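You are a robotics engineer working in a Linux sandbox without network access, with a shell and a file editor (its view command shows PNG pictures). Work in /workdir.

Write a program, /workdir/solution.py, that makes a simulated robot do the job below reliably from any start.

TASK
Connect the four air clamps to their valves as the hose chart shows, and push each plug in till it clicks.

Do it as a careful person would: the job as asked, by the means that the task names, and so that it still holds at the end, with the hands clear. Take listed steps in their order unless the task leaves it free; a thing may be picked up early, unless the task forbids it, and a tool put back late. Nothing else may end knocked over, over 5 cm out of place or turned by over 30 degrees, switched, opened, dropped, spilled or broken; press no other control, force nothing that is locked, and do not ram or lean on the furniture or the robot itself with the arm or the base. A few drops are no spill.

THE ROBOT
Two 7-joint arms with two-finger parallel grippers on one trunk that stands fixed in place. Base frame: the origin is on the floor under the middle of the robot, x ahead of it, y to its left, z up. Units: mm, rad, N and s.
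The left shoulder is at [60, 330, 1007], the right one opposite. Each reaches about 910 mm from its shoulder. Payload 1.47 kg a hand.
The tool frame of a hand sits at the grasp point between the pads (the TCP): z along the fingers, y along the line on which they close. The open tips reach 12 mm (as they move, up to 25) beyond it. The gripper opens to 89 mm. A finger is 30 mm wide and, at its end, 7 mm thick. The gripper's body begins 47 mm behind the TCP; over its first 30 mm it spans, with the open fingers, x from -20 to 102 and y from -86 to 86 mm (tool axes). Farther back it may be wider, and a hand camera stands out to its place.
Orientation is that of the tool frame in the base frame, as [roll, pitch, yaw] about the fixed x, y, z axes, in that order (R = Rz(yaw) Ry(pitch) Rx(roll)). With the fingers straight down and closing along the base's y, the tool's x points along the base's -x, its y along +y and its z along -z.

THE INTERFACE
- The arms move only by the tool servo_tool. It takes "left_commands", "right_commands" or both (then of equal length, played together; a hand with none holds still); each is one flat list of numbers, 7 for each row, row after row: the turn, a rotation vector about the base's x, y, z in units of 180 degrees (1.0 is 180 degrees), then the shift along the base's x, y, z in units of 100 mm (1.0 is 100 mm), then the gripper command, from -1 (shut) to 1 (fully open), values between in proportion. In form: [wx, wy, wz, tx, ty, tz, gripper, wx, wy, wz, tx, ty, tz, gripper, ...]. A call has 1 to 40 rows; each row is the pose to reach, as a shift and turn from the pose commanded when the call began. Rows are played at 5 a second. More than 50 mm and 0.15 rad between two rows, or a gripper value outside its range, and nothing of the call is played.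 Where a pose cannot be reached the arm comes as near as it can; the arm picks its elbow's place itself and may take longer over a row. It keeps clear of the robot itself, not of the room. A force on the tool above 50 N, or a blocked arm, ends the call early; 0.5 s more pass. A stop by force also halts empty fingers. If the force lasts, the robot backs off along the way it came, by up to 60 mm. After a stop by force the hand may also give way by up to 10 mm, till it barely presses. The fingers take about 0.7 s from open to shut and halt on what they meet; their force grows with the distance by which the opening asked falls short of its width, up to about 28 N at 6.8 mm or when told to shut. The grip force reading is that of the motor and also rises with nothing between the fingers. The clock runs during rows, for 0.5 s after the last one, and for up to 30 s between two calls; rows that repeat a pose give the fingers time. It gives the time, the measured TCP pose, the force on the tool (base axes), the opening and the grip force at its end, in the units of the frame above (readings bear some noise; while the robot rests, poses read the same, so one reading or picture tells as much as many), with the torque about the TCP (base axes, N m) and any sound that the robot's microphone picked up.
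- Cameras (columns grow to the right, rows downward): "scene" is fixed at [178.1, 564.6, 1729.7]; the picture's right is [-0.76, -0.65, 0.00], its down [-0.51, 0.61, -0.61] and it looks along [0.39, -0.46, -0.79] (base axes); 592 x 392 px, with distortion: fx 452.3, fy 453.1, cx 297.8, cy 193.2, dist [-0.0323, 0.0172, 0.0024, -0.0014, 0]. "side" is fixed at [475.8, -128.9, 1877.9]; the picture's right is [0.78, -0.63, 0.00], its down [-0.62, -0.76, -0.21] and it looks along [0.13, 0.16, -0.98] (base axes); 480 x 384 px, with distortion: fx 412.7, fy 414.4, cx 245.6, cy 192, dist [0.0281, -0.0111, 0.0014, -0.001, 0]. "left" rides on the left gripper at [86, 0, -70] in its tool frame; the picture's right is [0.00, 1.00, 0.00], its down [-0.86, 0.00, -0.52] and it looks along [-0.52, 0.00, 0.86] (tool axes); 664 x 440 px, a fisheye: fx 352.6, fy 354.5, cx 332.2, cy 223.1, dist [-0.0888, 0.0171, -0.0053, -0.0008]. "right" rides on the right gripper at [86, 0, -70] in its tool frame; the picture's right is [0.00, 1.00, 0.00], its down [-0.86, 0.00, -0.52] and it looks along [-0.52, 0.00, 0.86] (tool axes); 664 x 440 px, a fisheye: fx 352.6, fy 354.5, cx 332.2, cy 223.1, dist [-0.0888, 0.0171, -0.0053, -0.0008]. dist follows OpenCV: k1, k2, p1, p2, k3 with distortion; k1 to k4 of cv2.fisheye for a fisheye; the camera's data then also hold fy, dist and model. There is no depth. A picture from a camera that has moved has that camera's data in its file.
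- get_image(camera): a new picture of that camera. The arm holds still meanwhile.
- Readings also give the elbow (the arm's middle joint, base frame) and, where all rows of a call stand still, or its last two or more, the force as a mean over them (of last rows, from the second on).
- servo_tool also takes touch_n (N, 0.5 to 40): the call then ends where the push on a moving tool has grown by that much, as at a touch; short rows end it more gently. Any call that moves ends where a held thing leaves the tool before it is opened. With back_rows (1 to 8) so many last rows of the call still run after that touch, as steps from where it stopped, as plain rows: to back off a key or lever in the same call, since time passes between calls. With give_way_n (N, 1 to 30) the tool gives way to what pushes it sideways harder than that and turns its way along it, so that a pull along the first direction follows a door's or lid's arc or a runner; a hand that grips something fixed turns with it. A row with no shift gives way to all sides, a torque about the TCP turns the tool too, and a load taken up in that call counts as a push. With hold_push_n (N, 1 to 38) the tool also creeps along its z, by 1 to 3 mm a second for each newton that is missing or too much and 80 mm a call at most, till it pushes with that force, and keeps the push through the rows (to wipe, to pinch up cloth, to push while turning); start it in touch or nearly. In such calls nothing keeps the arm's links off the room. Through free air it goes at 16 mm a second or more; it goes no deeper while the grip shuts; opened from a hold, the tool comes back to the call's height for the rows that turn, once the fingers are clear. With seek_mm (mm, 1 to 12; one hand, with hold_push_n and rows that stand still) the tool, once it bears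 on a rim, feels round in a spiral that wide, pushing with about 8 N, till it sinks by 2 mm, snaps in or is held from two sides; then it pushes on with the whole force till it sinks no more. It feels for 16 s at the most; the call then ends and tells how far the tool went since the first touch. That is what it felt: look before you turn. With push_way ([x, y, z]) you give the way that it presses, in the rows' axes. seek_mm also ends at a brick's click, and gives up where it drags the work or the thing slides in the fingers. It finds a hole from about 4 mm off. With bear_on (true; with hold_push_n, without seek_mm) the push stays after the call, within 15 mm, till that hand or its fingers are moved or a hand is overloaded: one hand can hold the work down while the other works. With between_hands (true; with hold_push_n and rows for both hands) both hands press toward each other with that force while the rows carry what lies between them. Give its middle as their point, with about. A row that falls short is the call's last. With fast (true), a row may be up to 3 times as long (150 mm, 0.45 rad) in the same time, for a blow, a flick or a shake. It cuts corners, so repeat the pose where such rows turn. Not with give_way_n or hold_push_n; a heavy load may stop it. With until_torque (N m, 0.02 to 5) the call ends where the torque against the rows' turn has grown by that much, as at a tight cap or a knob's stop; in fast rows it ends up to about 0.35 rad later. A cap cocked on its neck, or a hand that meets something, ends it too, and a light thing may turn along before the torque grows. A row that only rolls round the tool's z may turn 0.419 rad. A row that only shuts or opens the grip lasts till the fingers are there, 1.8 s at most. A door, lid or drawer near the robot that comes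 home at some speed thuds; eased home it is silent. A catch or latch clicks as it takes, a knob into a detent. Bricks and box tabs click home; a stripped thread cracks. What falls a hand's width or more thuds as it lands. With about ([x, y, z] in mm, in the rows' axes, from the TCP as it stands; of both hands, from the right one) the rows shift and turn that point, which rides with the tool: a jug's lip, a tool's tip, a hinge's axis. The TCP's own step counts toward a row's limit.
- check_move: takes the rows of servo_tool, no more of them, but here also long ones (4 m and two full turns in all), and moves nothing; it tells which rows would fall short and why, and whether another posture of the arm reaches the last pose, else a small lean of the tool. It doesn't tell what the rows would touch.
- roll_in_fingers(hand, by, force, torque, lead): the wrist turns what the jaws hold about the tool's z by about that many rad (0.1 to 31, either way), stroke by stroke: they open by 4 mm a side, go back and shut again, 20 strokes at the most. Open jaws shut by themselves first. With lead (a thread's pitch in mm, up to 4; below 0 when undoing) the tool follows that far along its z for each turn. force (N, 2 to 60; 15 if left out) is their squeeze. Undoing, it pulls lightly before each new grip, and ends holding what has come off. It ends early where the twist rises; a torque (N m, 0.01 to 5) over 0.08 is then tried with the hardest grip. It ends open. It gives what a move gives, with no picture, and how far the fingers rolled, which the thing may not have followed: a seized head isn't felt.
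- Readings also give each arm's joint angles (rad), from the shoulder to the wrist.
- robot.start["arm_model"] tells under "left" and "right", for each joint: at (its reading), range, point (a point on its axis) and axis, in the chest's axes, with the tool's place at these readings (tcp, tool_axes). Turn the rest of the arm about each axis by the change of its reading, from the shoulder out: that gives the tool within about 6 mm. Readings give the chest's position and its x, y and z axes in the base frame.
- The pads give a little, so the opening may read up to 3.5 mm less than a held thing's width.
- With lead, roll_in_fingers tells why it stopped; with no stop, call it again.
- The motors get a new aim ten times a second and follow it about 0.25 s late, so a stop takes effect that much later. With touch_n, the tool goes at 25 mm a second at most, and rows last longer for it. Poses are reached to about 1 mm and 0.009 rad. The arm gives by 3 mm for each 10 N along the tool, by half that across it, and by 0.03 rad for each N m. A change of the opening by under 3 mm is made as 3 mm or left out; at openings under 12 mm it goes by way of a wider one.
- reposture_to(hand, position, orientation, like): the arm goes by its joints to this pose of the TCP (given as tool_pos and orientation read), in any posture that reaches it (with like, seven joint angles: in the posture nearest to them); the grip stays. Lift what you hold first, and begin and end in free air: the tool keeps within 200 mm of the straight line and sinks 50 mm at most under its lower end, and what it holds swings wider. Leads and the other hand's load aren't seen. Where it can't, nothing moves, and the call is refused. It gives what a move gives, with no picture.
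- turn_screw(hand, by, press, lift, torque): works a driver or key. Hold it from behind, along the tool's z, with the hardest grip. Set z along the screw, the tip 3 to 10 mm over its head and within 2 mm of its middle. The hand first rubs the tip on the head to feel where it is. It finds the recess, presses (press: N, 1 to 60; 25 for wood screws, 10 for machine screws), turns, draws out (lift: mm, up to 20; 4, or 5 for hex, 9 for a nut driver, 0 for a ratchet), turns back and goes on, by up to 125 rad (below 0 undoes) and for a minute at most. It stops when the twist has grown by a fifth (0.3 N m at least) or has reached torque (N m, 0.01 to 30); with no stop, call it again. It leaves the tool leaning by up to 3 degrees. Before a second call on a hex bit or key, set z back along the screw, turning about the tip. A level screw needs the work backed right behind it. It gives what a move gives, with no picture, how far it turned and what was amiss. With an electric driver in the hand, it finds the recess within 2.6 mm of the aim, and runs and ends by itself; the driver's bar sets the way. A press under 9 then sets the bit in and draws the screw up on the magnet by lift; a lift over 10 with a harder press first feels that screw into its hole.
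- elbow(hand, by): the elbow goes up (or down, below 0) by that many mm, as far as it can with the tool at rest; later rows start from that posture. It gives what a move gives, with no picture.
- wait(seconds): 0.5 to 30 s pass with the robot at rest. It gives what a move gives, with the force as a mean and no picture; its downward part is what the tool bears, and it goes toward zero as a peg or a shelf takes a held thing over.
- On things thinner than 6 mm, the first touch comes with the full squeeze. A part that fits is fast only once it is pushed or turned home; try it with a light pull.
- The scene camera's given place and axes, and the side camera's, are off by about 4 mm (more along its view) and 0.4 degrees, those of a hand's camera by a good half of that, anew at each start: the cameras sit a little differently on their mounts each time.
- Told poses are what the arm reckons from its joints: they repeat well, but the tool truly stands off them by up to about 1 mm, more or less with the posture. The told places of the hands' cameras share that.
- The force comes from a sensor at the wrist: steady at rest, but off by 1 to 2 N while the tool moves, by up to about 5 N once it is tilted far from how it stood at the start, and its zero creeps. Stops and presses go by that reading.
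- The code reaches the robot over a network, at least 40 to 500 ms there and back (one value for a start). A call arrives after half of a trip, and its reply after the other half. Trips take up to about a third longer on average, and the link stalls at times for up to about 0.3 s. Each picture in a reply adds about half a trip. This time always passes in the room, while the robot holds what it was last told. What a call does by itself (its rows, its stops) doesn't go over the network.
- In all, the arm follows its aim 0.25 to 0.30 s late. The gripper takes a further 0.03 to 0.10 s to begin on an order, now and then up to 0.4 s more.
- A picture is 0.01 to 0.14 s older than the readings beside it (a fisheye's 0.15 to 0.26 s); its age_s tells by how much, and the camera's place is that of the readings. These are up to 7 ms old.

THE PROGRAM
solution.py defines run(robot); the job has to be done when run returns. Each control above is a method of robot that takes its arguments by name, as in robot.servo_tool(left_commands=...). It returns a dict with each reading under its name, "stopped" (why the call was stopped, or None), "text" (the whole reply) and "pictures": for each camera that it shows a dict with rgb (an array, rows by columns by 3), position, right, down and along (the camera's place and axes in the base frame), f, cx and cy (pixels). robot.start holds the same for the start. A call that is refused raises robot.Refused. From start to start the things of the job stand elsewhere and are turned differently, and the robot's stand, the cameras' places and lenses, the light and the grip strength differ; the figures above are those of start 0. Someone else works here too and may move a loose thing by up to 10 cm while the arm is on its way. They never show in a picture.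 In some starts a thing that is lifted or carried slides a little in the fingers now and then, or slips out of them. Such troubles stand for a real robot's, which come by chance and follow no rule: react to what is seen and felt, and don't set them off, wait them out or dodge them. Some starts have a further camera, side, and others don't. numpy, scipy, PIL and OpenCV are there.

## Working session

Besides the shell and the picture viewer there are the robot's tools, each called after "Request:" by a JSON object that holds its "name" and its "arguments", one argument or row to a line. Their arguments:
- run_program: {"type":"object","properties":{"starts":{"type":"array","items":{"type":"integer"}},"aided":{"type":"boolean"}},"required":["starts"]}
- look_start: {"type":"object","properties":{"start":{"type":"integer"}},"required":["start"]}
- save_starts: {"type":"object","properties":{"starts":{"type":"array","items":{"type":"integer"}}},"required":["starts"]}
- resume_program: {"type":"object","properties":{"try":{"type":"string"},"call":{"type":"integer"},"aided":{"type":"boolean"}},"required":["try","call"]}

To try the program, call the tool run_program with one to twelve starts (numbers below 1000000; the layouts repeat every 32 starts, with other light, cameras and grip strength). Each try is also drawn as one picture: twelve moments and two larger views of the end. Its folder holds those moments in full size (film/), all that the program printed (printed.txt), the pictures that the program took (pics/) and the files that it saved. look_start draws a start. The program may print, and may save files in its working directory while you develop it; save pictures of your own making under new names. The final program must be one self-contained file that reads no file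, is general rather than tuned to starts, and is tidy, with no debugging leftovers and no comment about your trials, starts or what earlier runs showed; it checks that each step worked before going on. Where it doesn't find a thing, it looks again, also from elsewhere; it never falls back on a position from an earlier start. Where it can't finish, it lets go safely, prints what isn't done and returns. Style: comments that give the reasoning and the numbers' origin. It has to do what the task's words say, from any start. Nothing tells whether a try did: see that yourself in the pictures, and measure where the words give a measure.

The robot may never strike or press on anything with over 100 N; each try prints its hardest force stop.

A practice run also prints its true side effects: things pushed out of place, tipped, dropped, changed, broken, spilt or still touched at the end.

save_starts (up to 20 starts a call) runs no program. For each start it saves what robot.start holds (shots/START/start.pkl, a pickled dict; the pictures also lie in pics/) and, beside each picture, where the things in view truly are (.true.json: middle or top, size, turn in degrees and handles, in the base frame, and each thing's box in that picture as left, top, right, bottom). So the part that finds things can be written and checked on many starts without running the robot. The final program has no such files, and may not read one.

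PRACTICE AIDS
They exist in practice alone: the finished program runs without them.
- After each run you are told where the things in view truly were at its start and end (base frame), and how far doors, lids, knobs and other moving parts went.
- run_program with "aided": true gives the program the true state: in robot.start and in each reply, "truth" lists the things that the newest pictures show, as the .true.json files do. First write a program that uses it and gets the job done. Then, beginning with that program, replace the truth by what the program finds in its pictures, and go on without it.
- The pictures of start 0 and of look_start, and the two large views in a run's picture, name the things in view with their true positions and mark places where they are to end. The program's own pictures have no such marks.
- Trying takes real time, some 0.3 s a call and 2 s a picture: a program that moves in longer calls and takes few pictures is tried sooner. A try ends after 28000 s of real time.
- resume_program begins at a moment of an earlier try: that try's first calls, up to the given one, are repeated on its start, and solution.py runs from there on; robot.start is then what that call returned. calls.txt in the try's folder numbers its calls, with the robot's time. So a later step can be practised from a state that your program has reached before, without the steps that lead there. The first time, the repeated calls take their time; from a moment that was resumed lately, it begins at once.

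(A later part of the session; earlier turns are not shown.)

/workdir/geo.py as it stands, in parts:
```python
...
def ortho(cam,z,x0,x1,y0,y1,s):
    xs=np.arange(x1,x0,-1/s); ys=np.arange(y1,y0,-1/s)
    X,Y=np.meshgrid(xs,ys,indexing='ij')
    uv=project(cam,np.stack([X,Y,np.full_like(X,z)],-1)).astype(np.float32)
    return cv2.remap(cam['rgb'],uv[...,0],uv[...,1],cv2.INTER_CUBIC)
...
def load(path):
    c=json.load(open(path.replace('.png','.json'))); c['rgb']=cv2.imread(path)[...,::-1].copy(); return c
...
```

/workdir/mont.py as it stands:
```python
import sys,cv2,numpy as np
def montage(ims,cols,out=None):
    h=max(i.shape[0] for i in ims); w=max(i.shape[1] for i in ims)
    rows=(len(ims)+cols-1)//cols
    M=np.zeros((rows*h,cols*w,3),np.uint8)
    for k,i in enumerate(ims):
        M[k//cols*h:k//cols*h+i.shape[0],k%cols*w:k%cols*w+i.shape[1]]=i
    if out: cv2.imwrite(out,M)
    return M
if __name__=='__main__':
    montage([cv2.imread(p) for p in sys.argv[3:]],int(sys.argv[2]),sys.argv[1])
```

View /workdir/v/a.png

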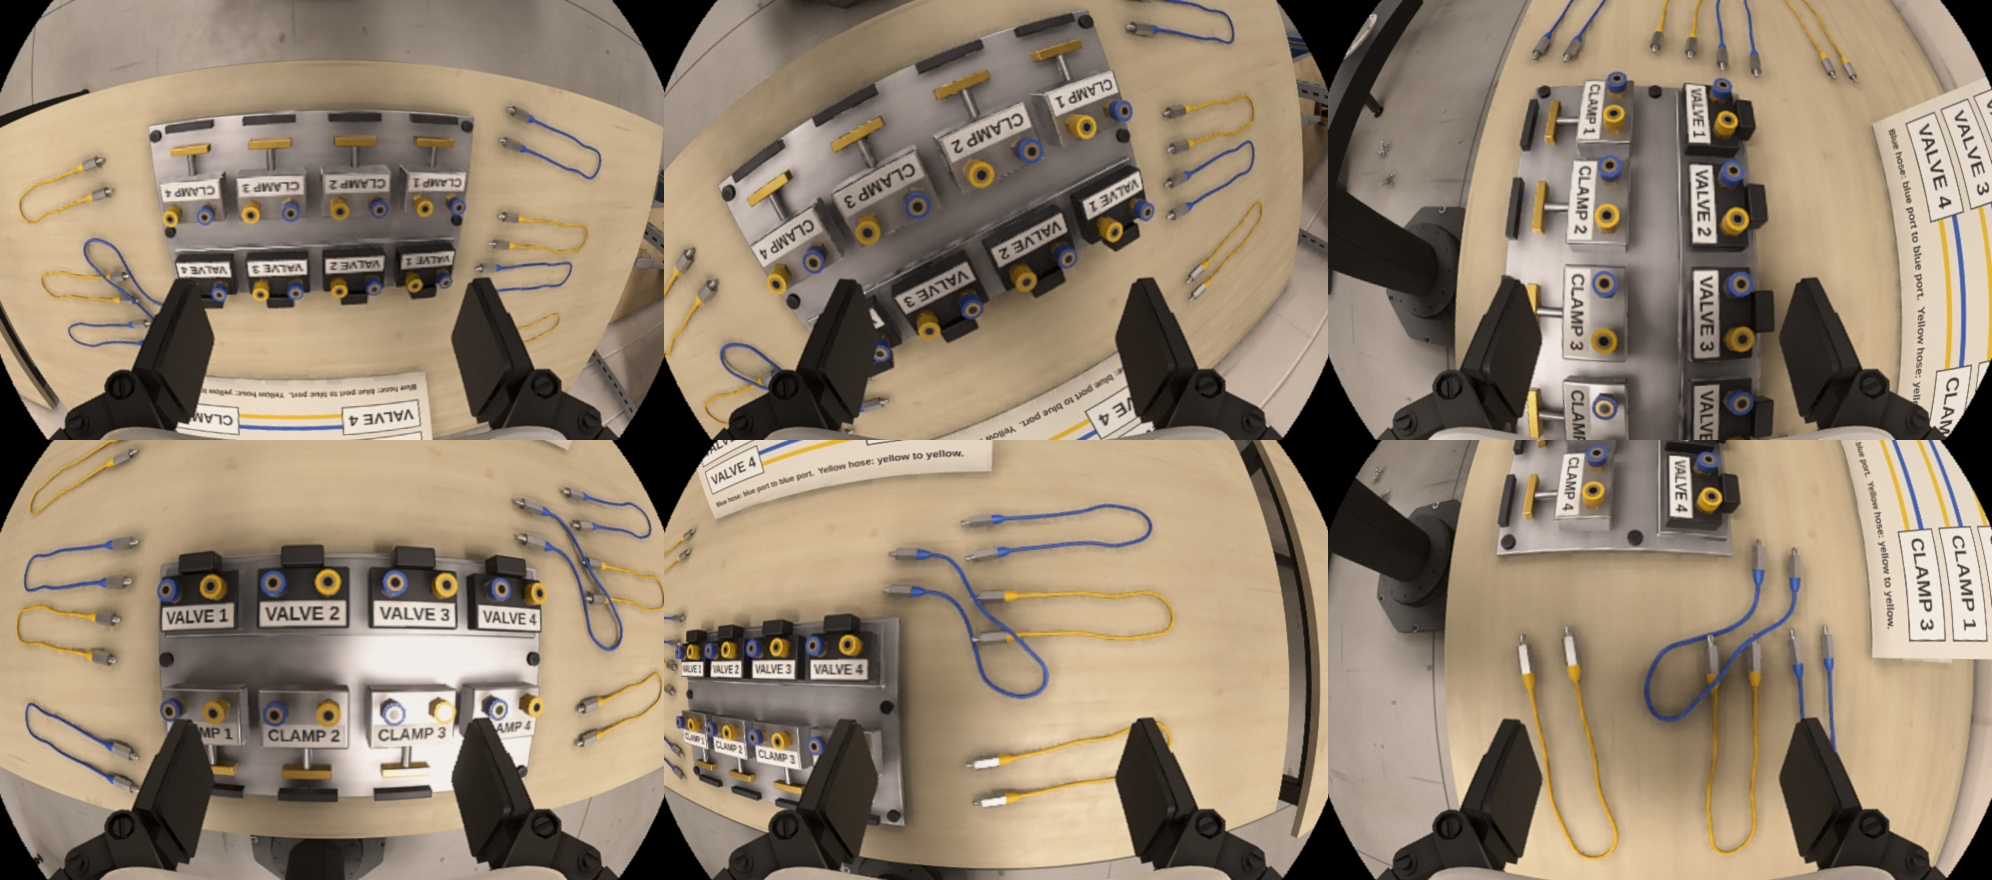

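```bash
cd /workdir && cat > t4.py <<'E'
from geo import *; from mont import montage; import glob,sys
def pics(s,h,run='010'):
    return [load(p) for p in sorted(glob.glob(f'runs/{run}_start{s}/pics/*_{h}.png'))[1:]]
if __name__=='__main__':
  for nm,ss in (('a',[1,2,4,6,8,10]),('b',[11,13,19,25,29,31])):
    ims=[]
    for s in ss:
        l=ortho(pics(s,'left')[4],745,460,960,0,620,0.8); r=ortho(pics(s,'right')[4],745,460,960,-620,0,0.8)
        im=np.hstack([l,r])[...,::-1].copy(); cv2.putText(im,str(s),(480,30),0,1,(0,0,255),2); ims.append(im)
    montage(ims,2,f'v/{nm}.png')
E
python3 t4.py
```

```text
(no output)
```

View /workdir/v/a.png

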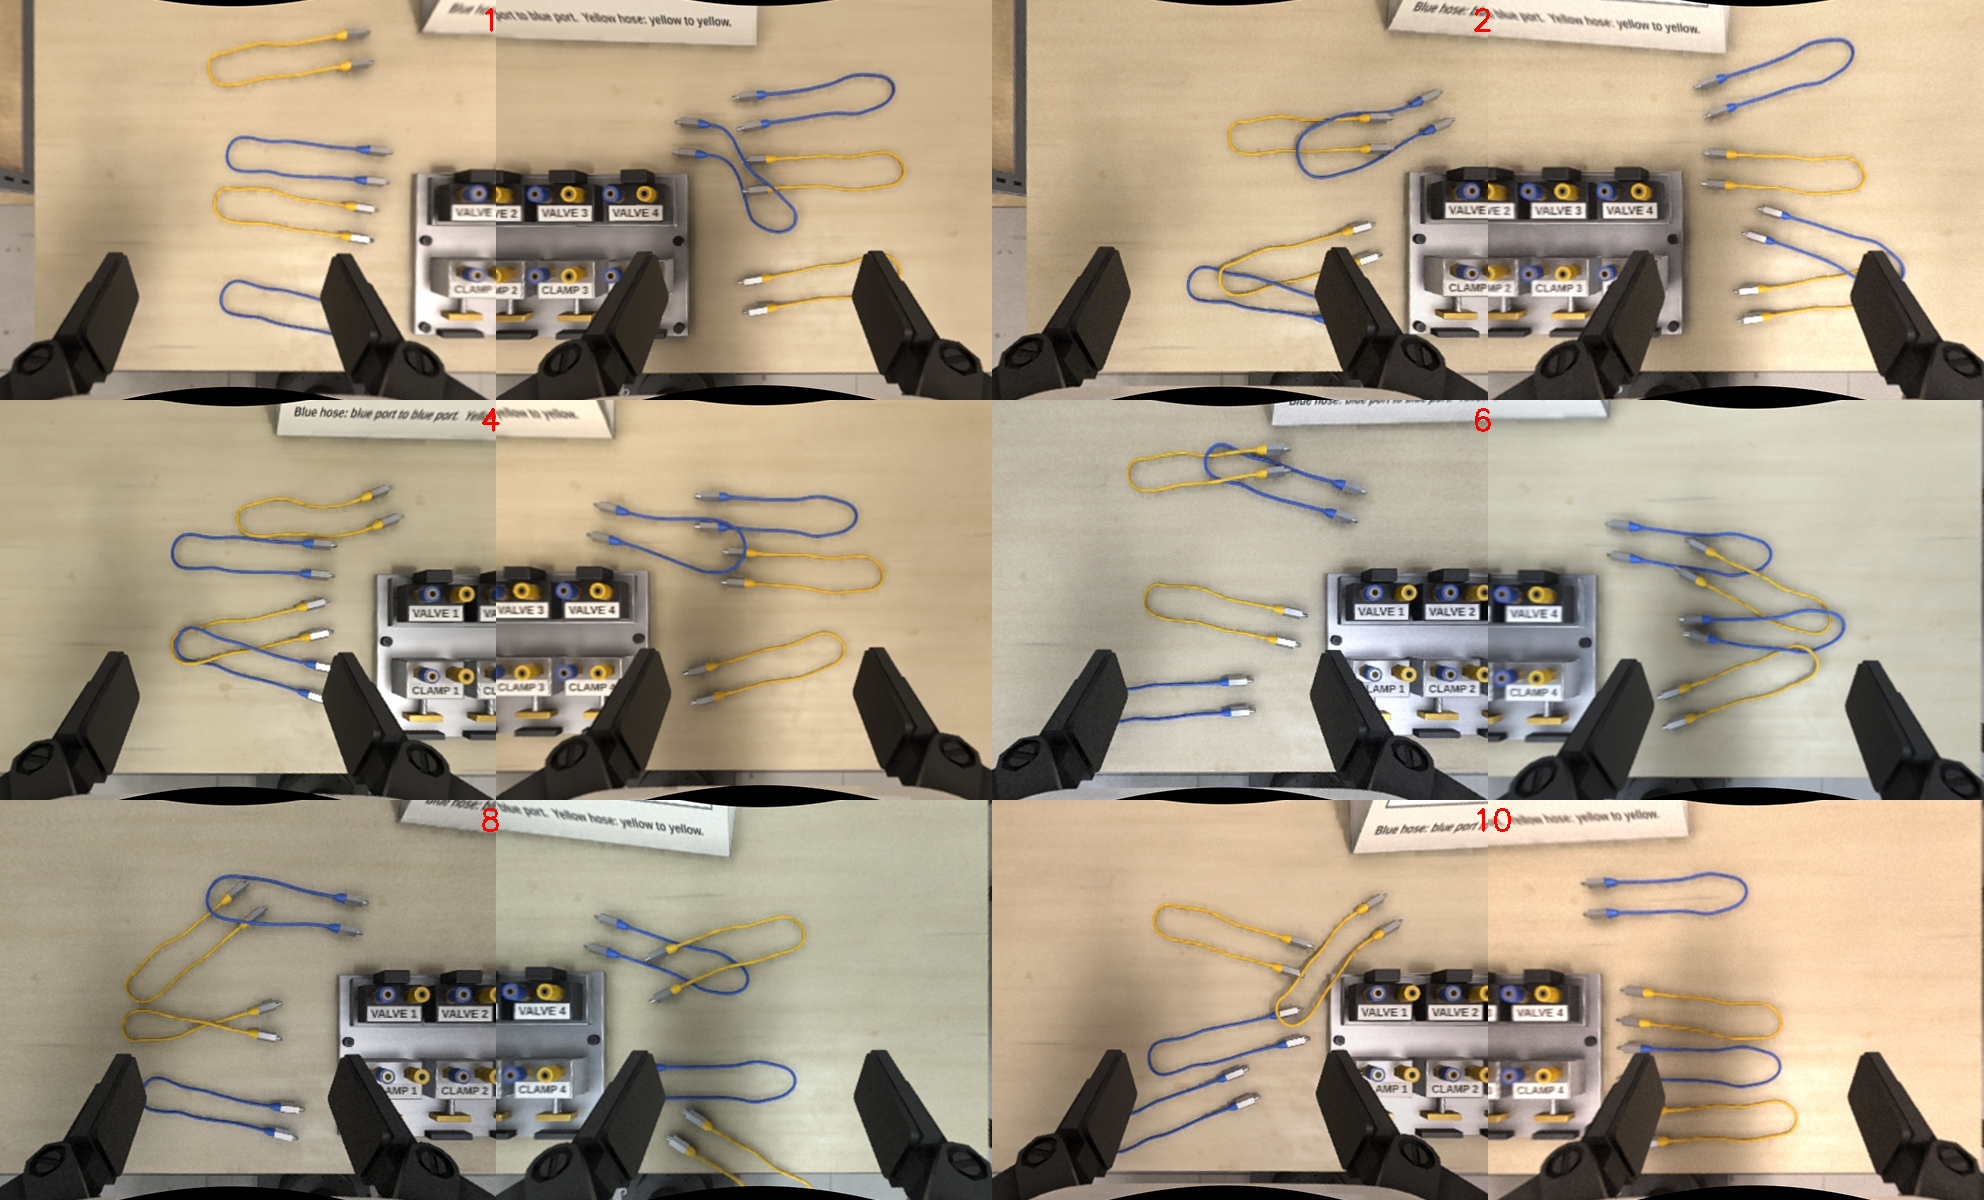

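View /workdir/v/b.png

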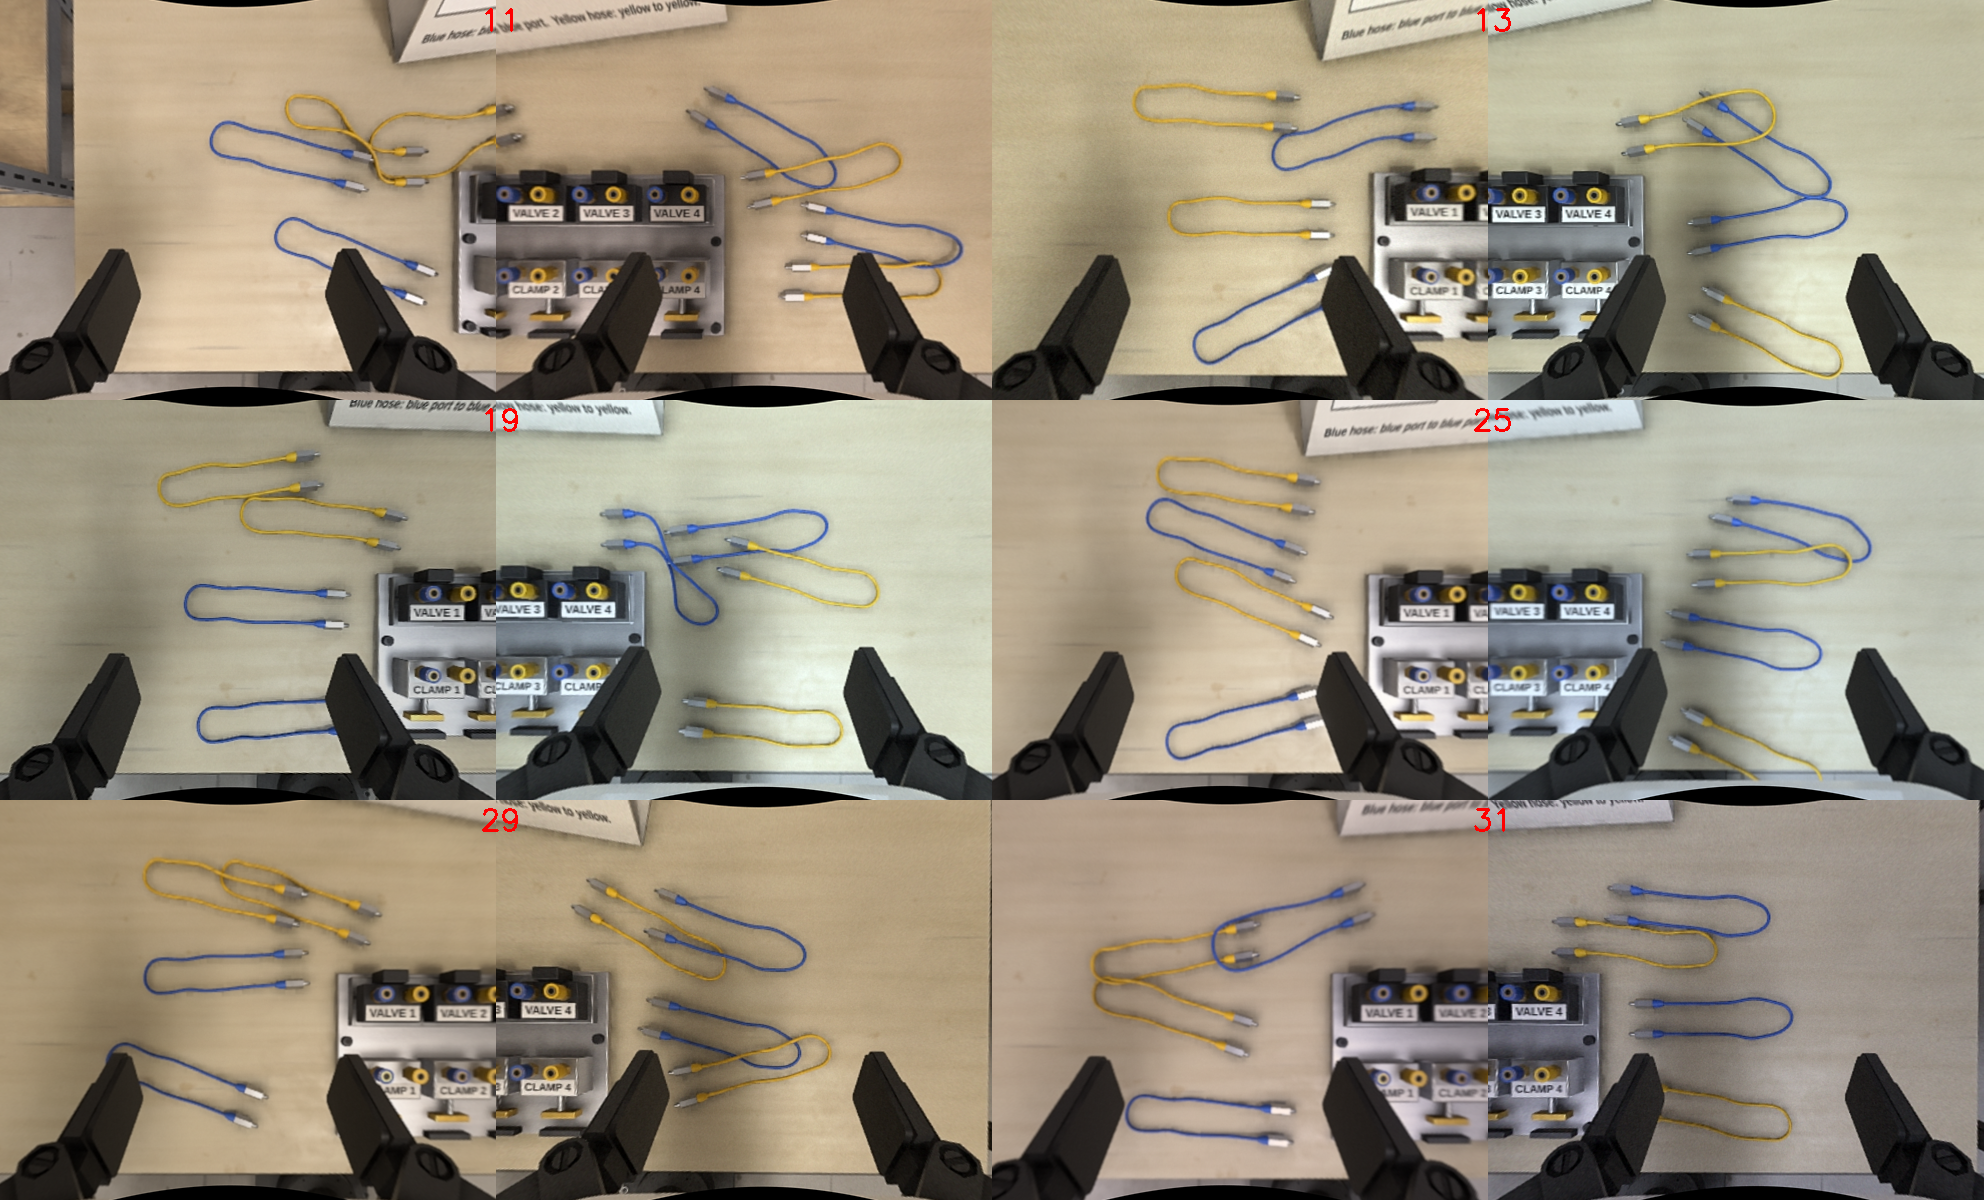

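```bash
cd /workdir && cat > t5.py <<'E'
from t4 import *
ims=[]
for s,k in ((1,3),(1,1),(31,3),(6,2)):
    c=pics(s,'right')[k]
    ims.append(ortho(c,793,590,740,-190,50,4)[...,::-1])
montage(ims,2,'v/a.png')
E
python3 t5.py; cat runs/010_start1/pics/018_right.json | head -50 | tr -d '\n '
```

```text
{"position":[680.2,-49.6,1019.5],"right":[0.0016,-1.0,0.0018],"down":[-0.996,-0.0014,0.0888],"along":[-0.0888,-0.0019,-0.996],"f":352.6,"cx":332.2,"cy":223.1,"fy":354.5,"dist":[-0.0888,0.0171,-0.0053,-0.0008],"model":"fisheye","age_s":0.242}
```

View /workdir/v/a.png

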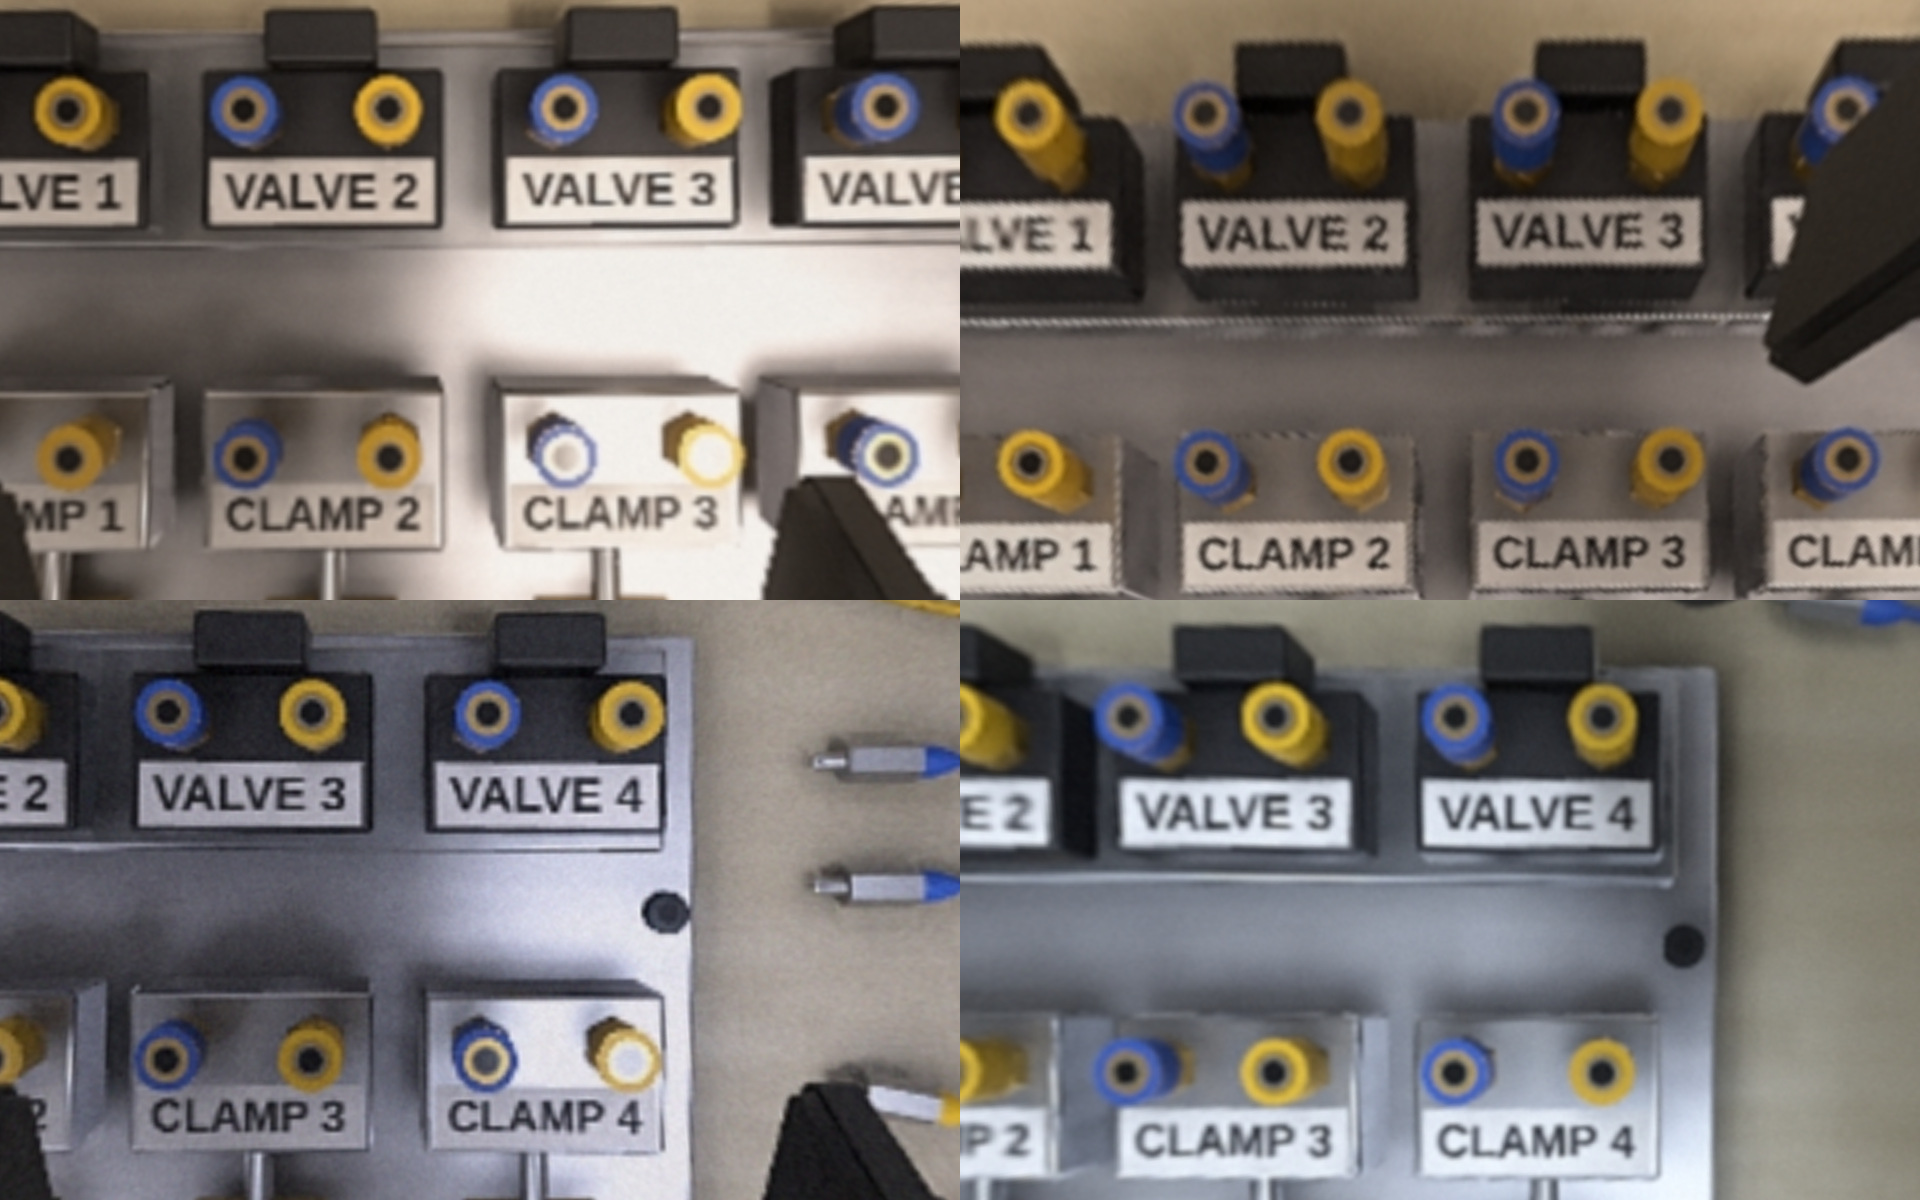

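```bash
cd /workdir && ls runs; ls runs/00[3-5]*/ runs/004*/film runs/004*/pics | head -70; cat t3.py | head -60
```

```text
003_start0
004_start0
005_start0
006_start0
007_start0
008_start0
009_start0
010_start1
010_start10
010_start11
010_start13
010_start19
010_start2
010_start25
010_start29
010_start31
010_start4
010_start6
010_start8
runs/003_start0/:
calls.txt
film
film.png
p001_right.pkl
p002_right.pkl
p003_right.pkl
p004_right.pkl
p005_right.pkl
p006_right.pkl
p007_left.pkl
p008_scene.pkl
p009_side.pkl
pics
printed.txt
solution.py

runs/004_start0/:
calls.txt
film
film.png
p001_right.pkl
p002_right.pkl
p003_right.pkl
p004_left.pkl
p005_left.pkl
p006_left.pkl
p007_left.pkl
p008_left.pkl
p009_left.pkl
p010_left.pkl
p011_scene.pkl
p012_right.pkl
pics
printed.txt
solution.py

runs/004_start0/film:
00_0s.png
01_0s.png
02_11s.png
03_11s.png
04_16s.png
05_16s.png
06_22s.png
07_22s.png
08_27s.png
09_27s.png
10_27s.png
11_27s.png

runs/004_start0/pics:
000_left.json
000_left.png
000_right.json
000_right.png
000_scene.json
000_scene.png
000_side.json
000_side.png
006_right.json
006_right.png
011_right.json
011_right.png
013_right.json
013_right.png
014_left.json
014_left.png
016_left.json
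016_left.png
import pickle
from kin import *; from base import *
s=pickle.load(open('shots/0/start.pkl','rb')); k=Kin(s,'right')
def tr(name,p,R):
    out=[]
    for q7 in (-2.5,0,2.5):
        seed=np.array([0.6,0.6,-0.3,1.6,0,1.0,q7]); out.append(k.ik(np.array(p,float),R,seed,pull=seed))
    print(name,np.round(p),*out)
for cam,tg,xh in [([500,-80,1080],[660,-50,740],[-1,0,0]),([560,-100,1020],[660,-50,790],[-1,0,0]),([600,-150,1000],[660,-50,790],[-1,-1,0]),([620,-100,1000],[660,-50,790],[0,1,0]),([640,-50,1000],[660,0,790],[1,0,0]),([620,-200,980],[660,-50,790],[0,-1,0]),
   ([640,-330,1050],[700,-330,740],[1,0,0]),([600,-330,1050],[700,-330,740],[0,1,0]),([550,-330,1080],[700,-330,740],[-1,0,0]),([700,-330,1000],[720,-330,740],[1,0,0]),([780,-330,900],[820,-330,740],[1,0,0])]:
    tr(str(cam)+str(xh),*lookat(np.array(cam,float),tg,xh))
```

```bash
cd /workdir/runs/004_start0/pics && python3 /workdir/mont.py /workdir/v/a.png 3 $(ls *left.png | grep -v ^000 | head -6); tail -50 ../../009_start0/solution.py
```

```text
        n=1
        for h,(p,R,*g) in t.items():
            p0,R0=s.pose(h)
            n=max(n,int(np.ceil(np.linalg.norm(np.array(p)-p0)/step)),int(np.ceil(Rot.from_matrix(R@R0.T).magnitude()/turn)))
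        a={}
        for h,(p,R,*g) in t.items():
            if g: s.grip[h]=g[0]
            r=s.rows(h,np.array(p,float),R,n,s.grip[h]); r+=[r[-1]]*hold
            a[h+'_commands']=[float(v) for x in r for v in x]
        t0=time.time()
        s.last=s.r.servo_tool(**a,**kw)
        print('move',n,'t',s.last['time'],'real %.1f'%(time.time()-t0),s.last['stopped'],list(s.last['pictures']))
        for h,(p,R,*g) in t.items():
            p0,R0=s.pose(h); print('  ',h,p0,'err',np.round(p0-p,1),round(Rot.from_matrix(R@R0.T).magnitude(),3),'F',s.last[h+'_force'],'w',s.last[h+'_width'],s.last[h+'_grasp_force'],'q',s.last[h+'_joint angles'])
        return s.last
    def pic(s,c,name=None):
        t0=time.time()
        r=s.r.get_image(camera=c); s.n+=1
        pickle.dump(r,open('p%03d_%s.pkl'%(s.n,name or c),'wb'))
        print('pic',s.n,c,'real %.1f'%(time.time()-t0),r.get('time'))
        return r['pictures'][c]
    def go(s,h,p,R,seed):
        k=Kin(s.r.start,h); seed=np.array(seed,float); q=k.ik(np.array(p,float),R,seed,pull=seed)
        t0=time.time()
        s.last=s.r.reposture_to(hand=h,position=[float(v) for v in p],orientation=[float(v) for v in Rot.from_matrix(R).as_euler('xyz')],like=[float(v) for v in q])
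        p0,R0=s.pose(h); print('go t',s.last['time'],'real %.1f'%(time.time()-t0),s.last['stopped'],h,p0,'err',np.round(p0-p,1),round(Rot.from_matrix(R@R0.T).magnitude(),3),'q',s.last[h+'_joint angles'],np.round(q,2))
def held(tip,front,beta):
    t=unit(tip); f=unit(front); b=np.radians(beta)
    return frame(np.cos(b)*t-np.sin(b)*f,np.sin(b)*t+np.cos(b)*f)
def lookat(cam_pos,target,xhint):
    a=unit(np.array(target,float)-cam_pos); xh=np.array(xhint,float); u=unit(xh-a*(xh@a))
    z=0.856*a+0.517*u; x=-0.517*a+0.856*u
    R=frame(z,x); return np.array(cam_pos,float)-R@np.array([86,0,-70]),R
def G(w): return w/44.5-1
UP=np.array([0,0,1.])
np.set_printoptions(precision=2,suppress=True,linewidth=150)
def show(r): print(r['time'],r['right_tool_pos'],r['right_orientation'],r['right_force'],r['right_moment'],r['right_width'],r['stopped'],r.get('heard'))
def run(robot):
    b=Bot(robot)
    R=held([0,0,-1],[-1,0,0],30)
    p=np.array([622.8,-58.3,789+19.5])-R@np.array([-3,0,24.7])
    b.move(right=(p,R),step=20); r=b.move(right=(p,R)); F0=np.array(r['right_force'])
    r=b.move(right=(p,R,-1),hold=3)
    arm=p-np.array([60,-330,1007]); ax=unit(np.cross(UP,arm)); D=np.hypot(*arm[:2])
    for k in range(30):
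        F=np.array(r['right_force'])-F0
        w=ax*1.5/D; d=np.cross(w,arm)+0.1*F*[1,1,0]
        r=robot.servo_tool(right_commands=[*map(float,w/np.pi),*map(float,d/100),-1]); show(r)
        if r['right_force'][2]>38: break
    b.pic('left')
```

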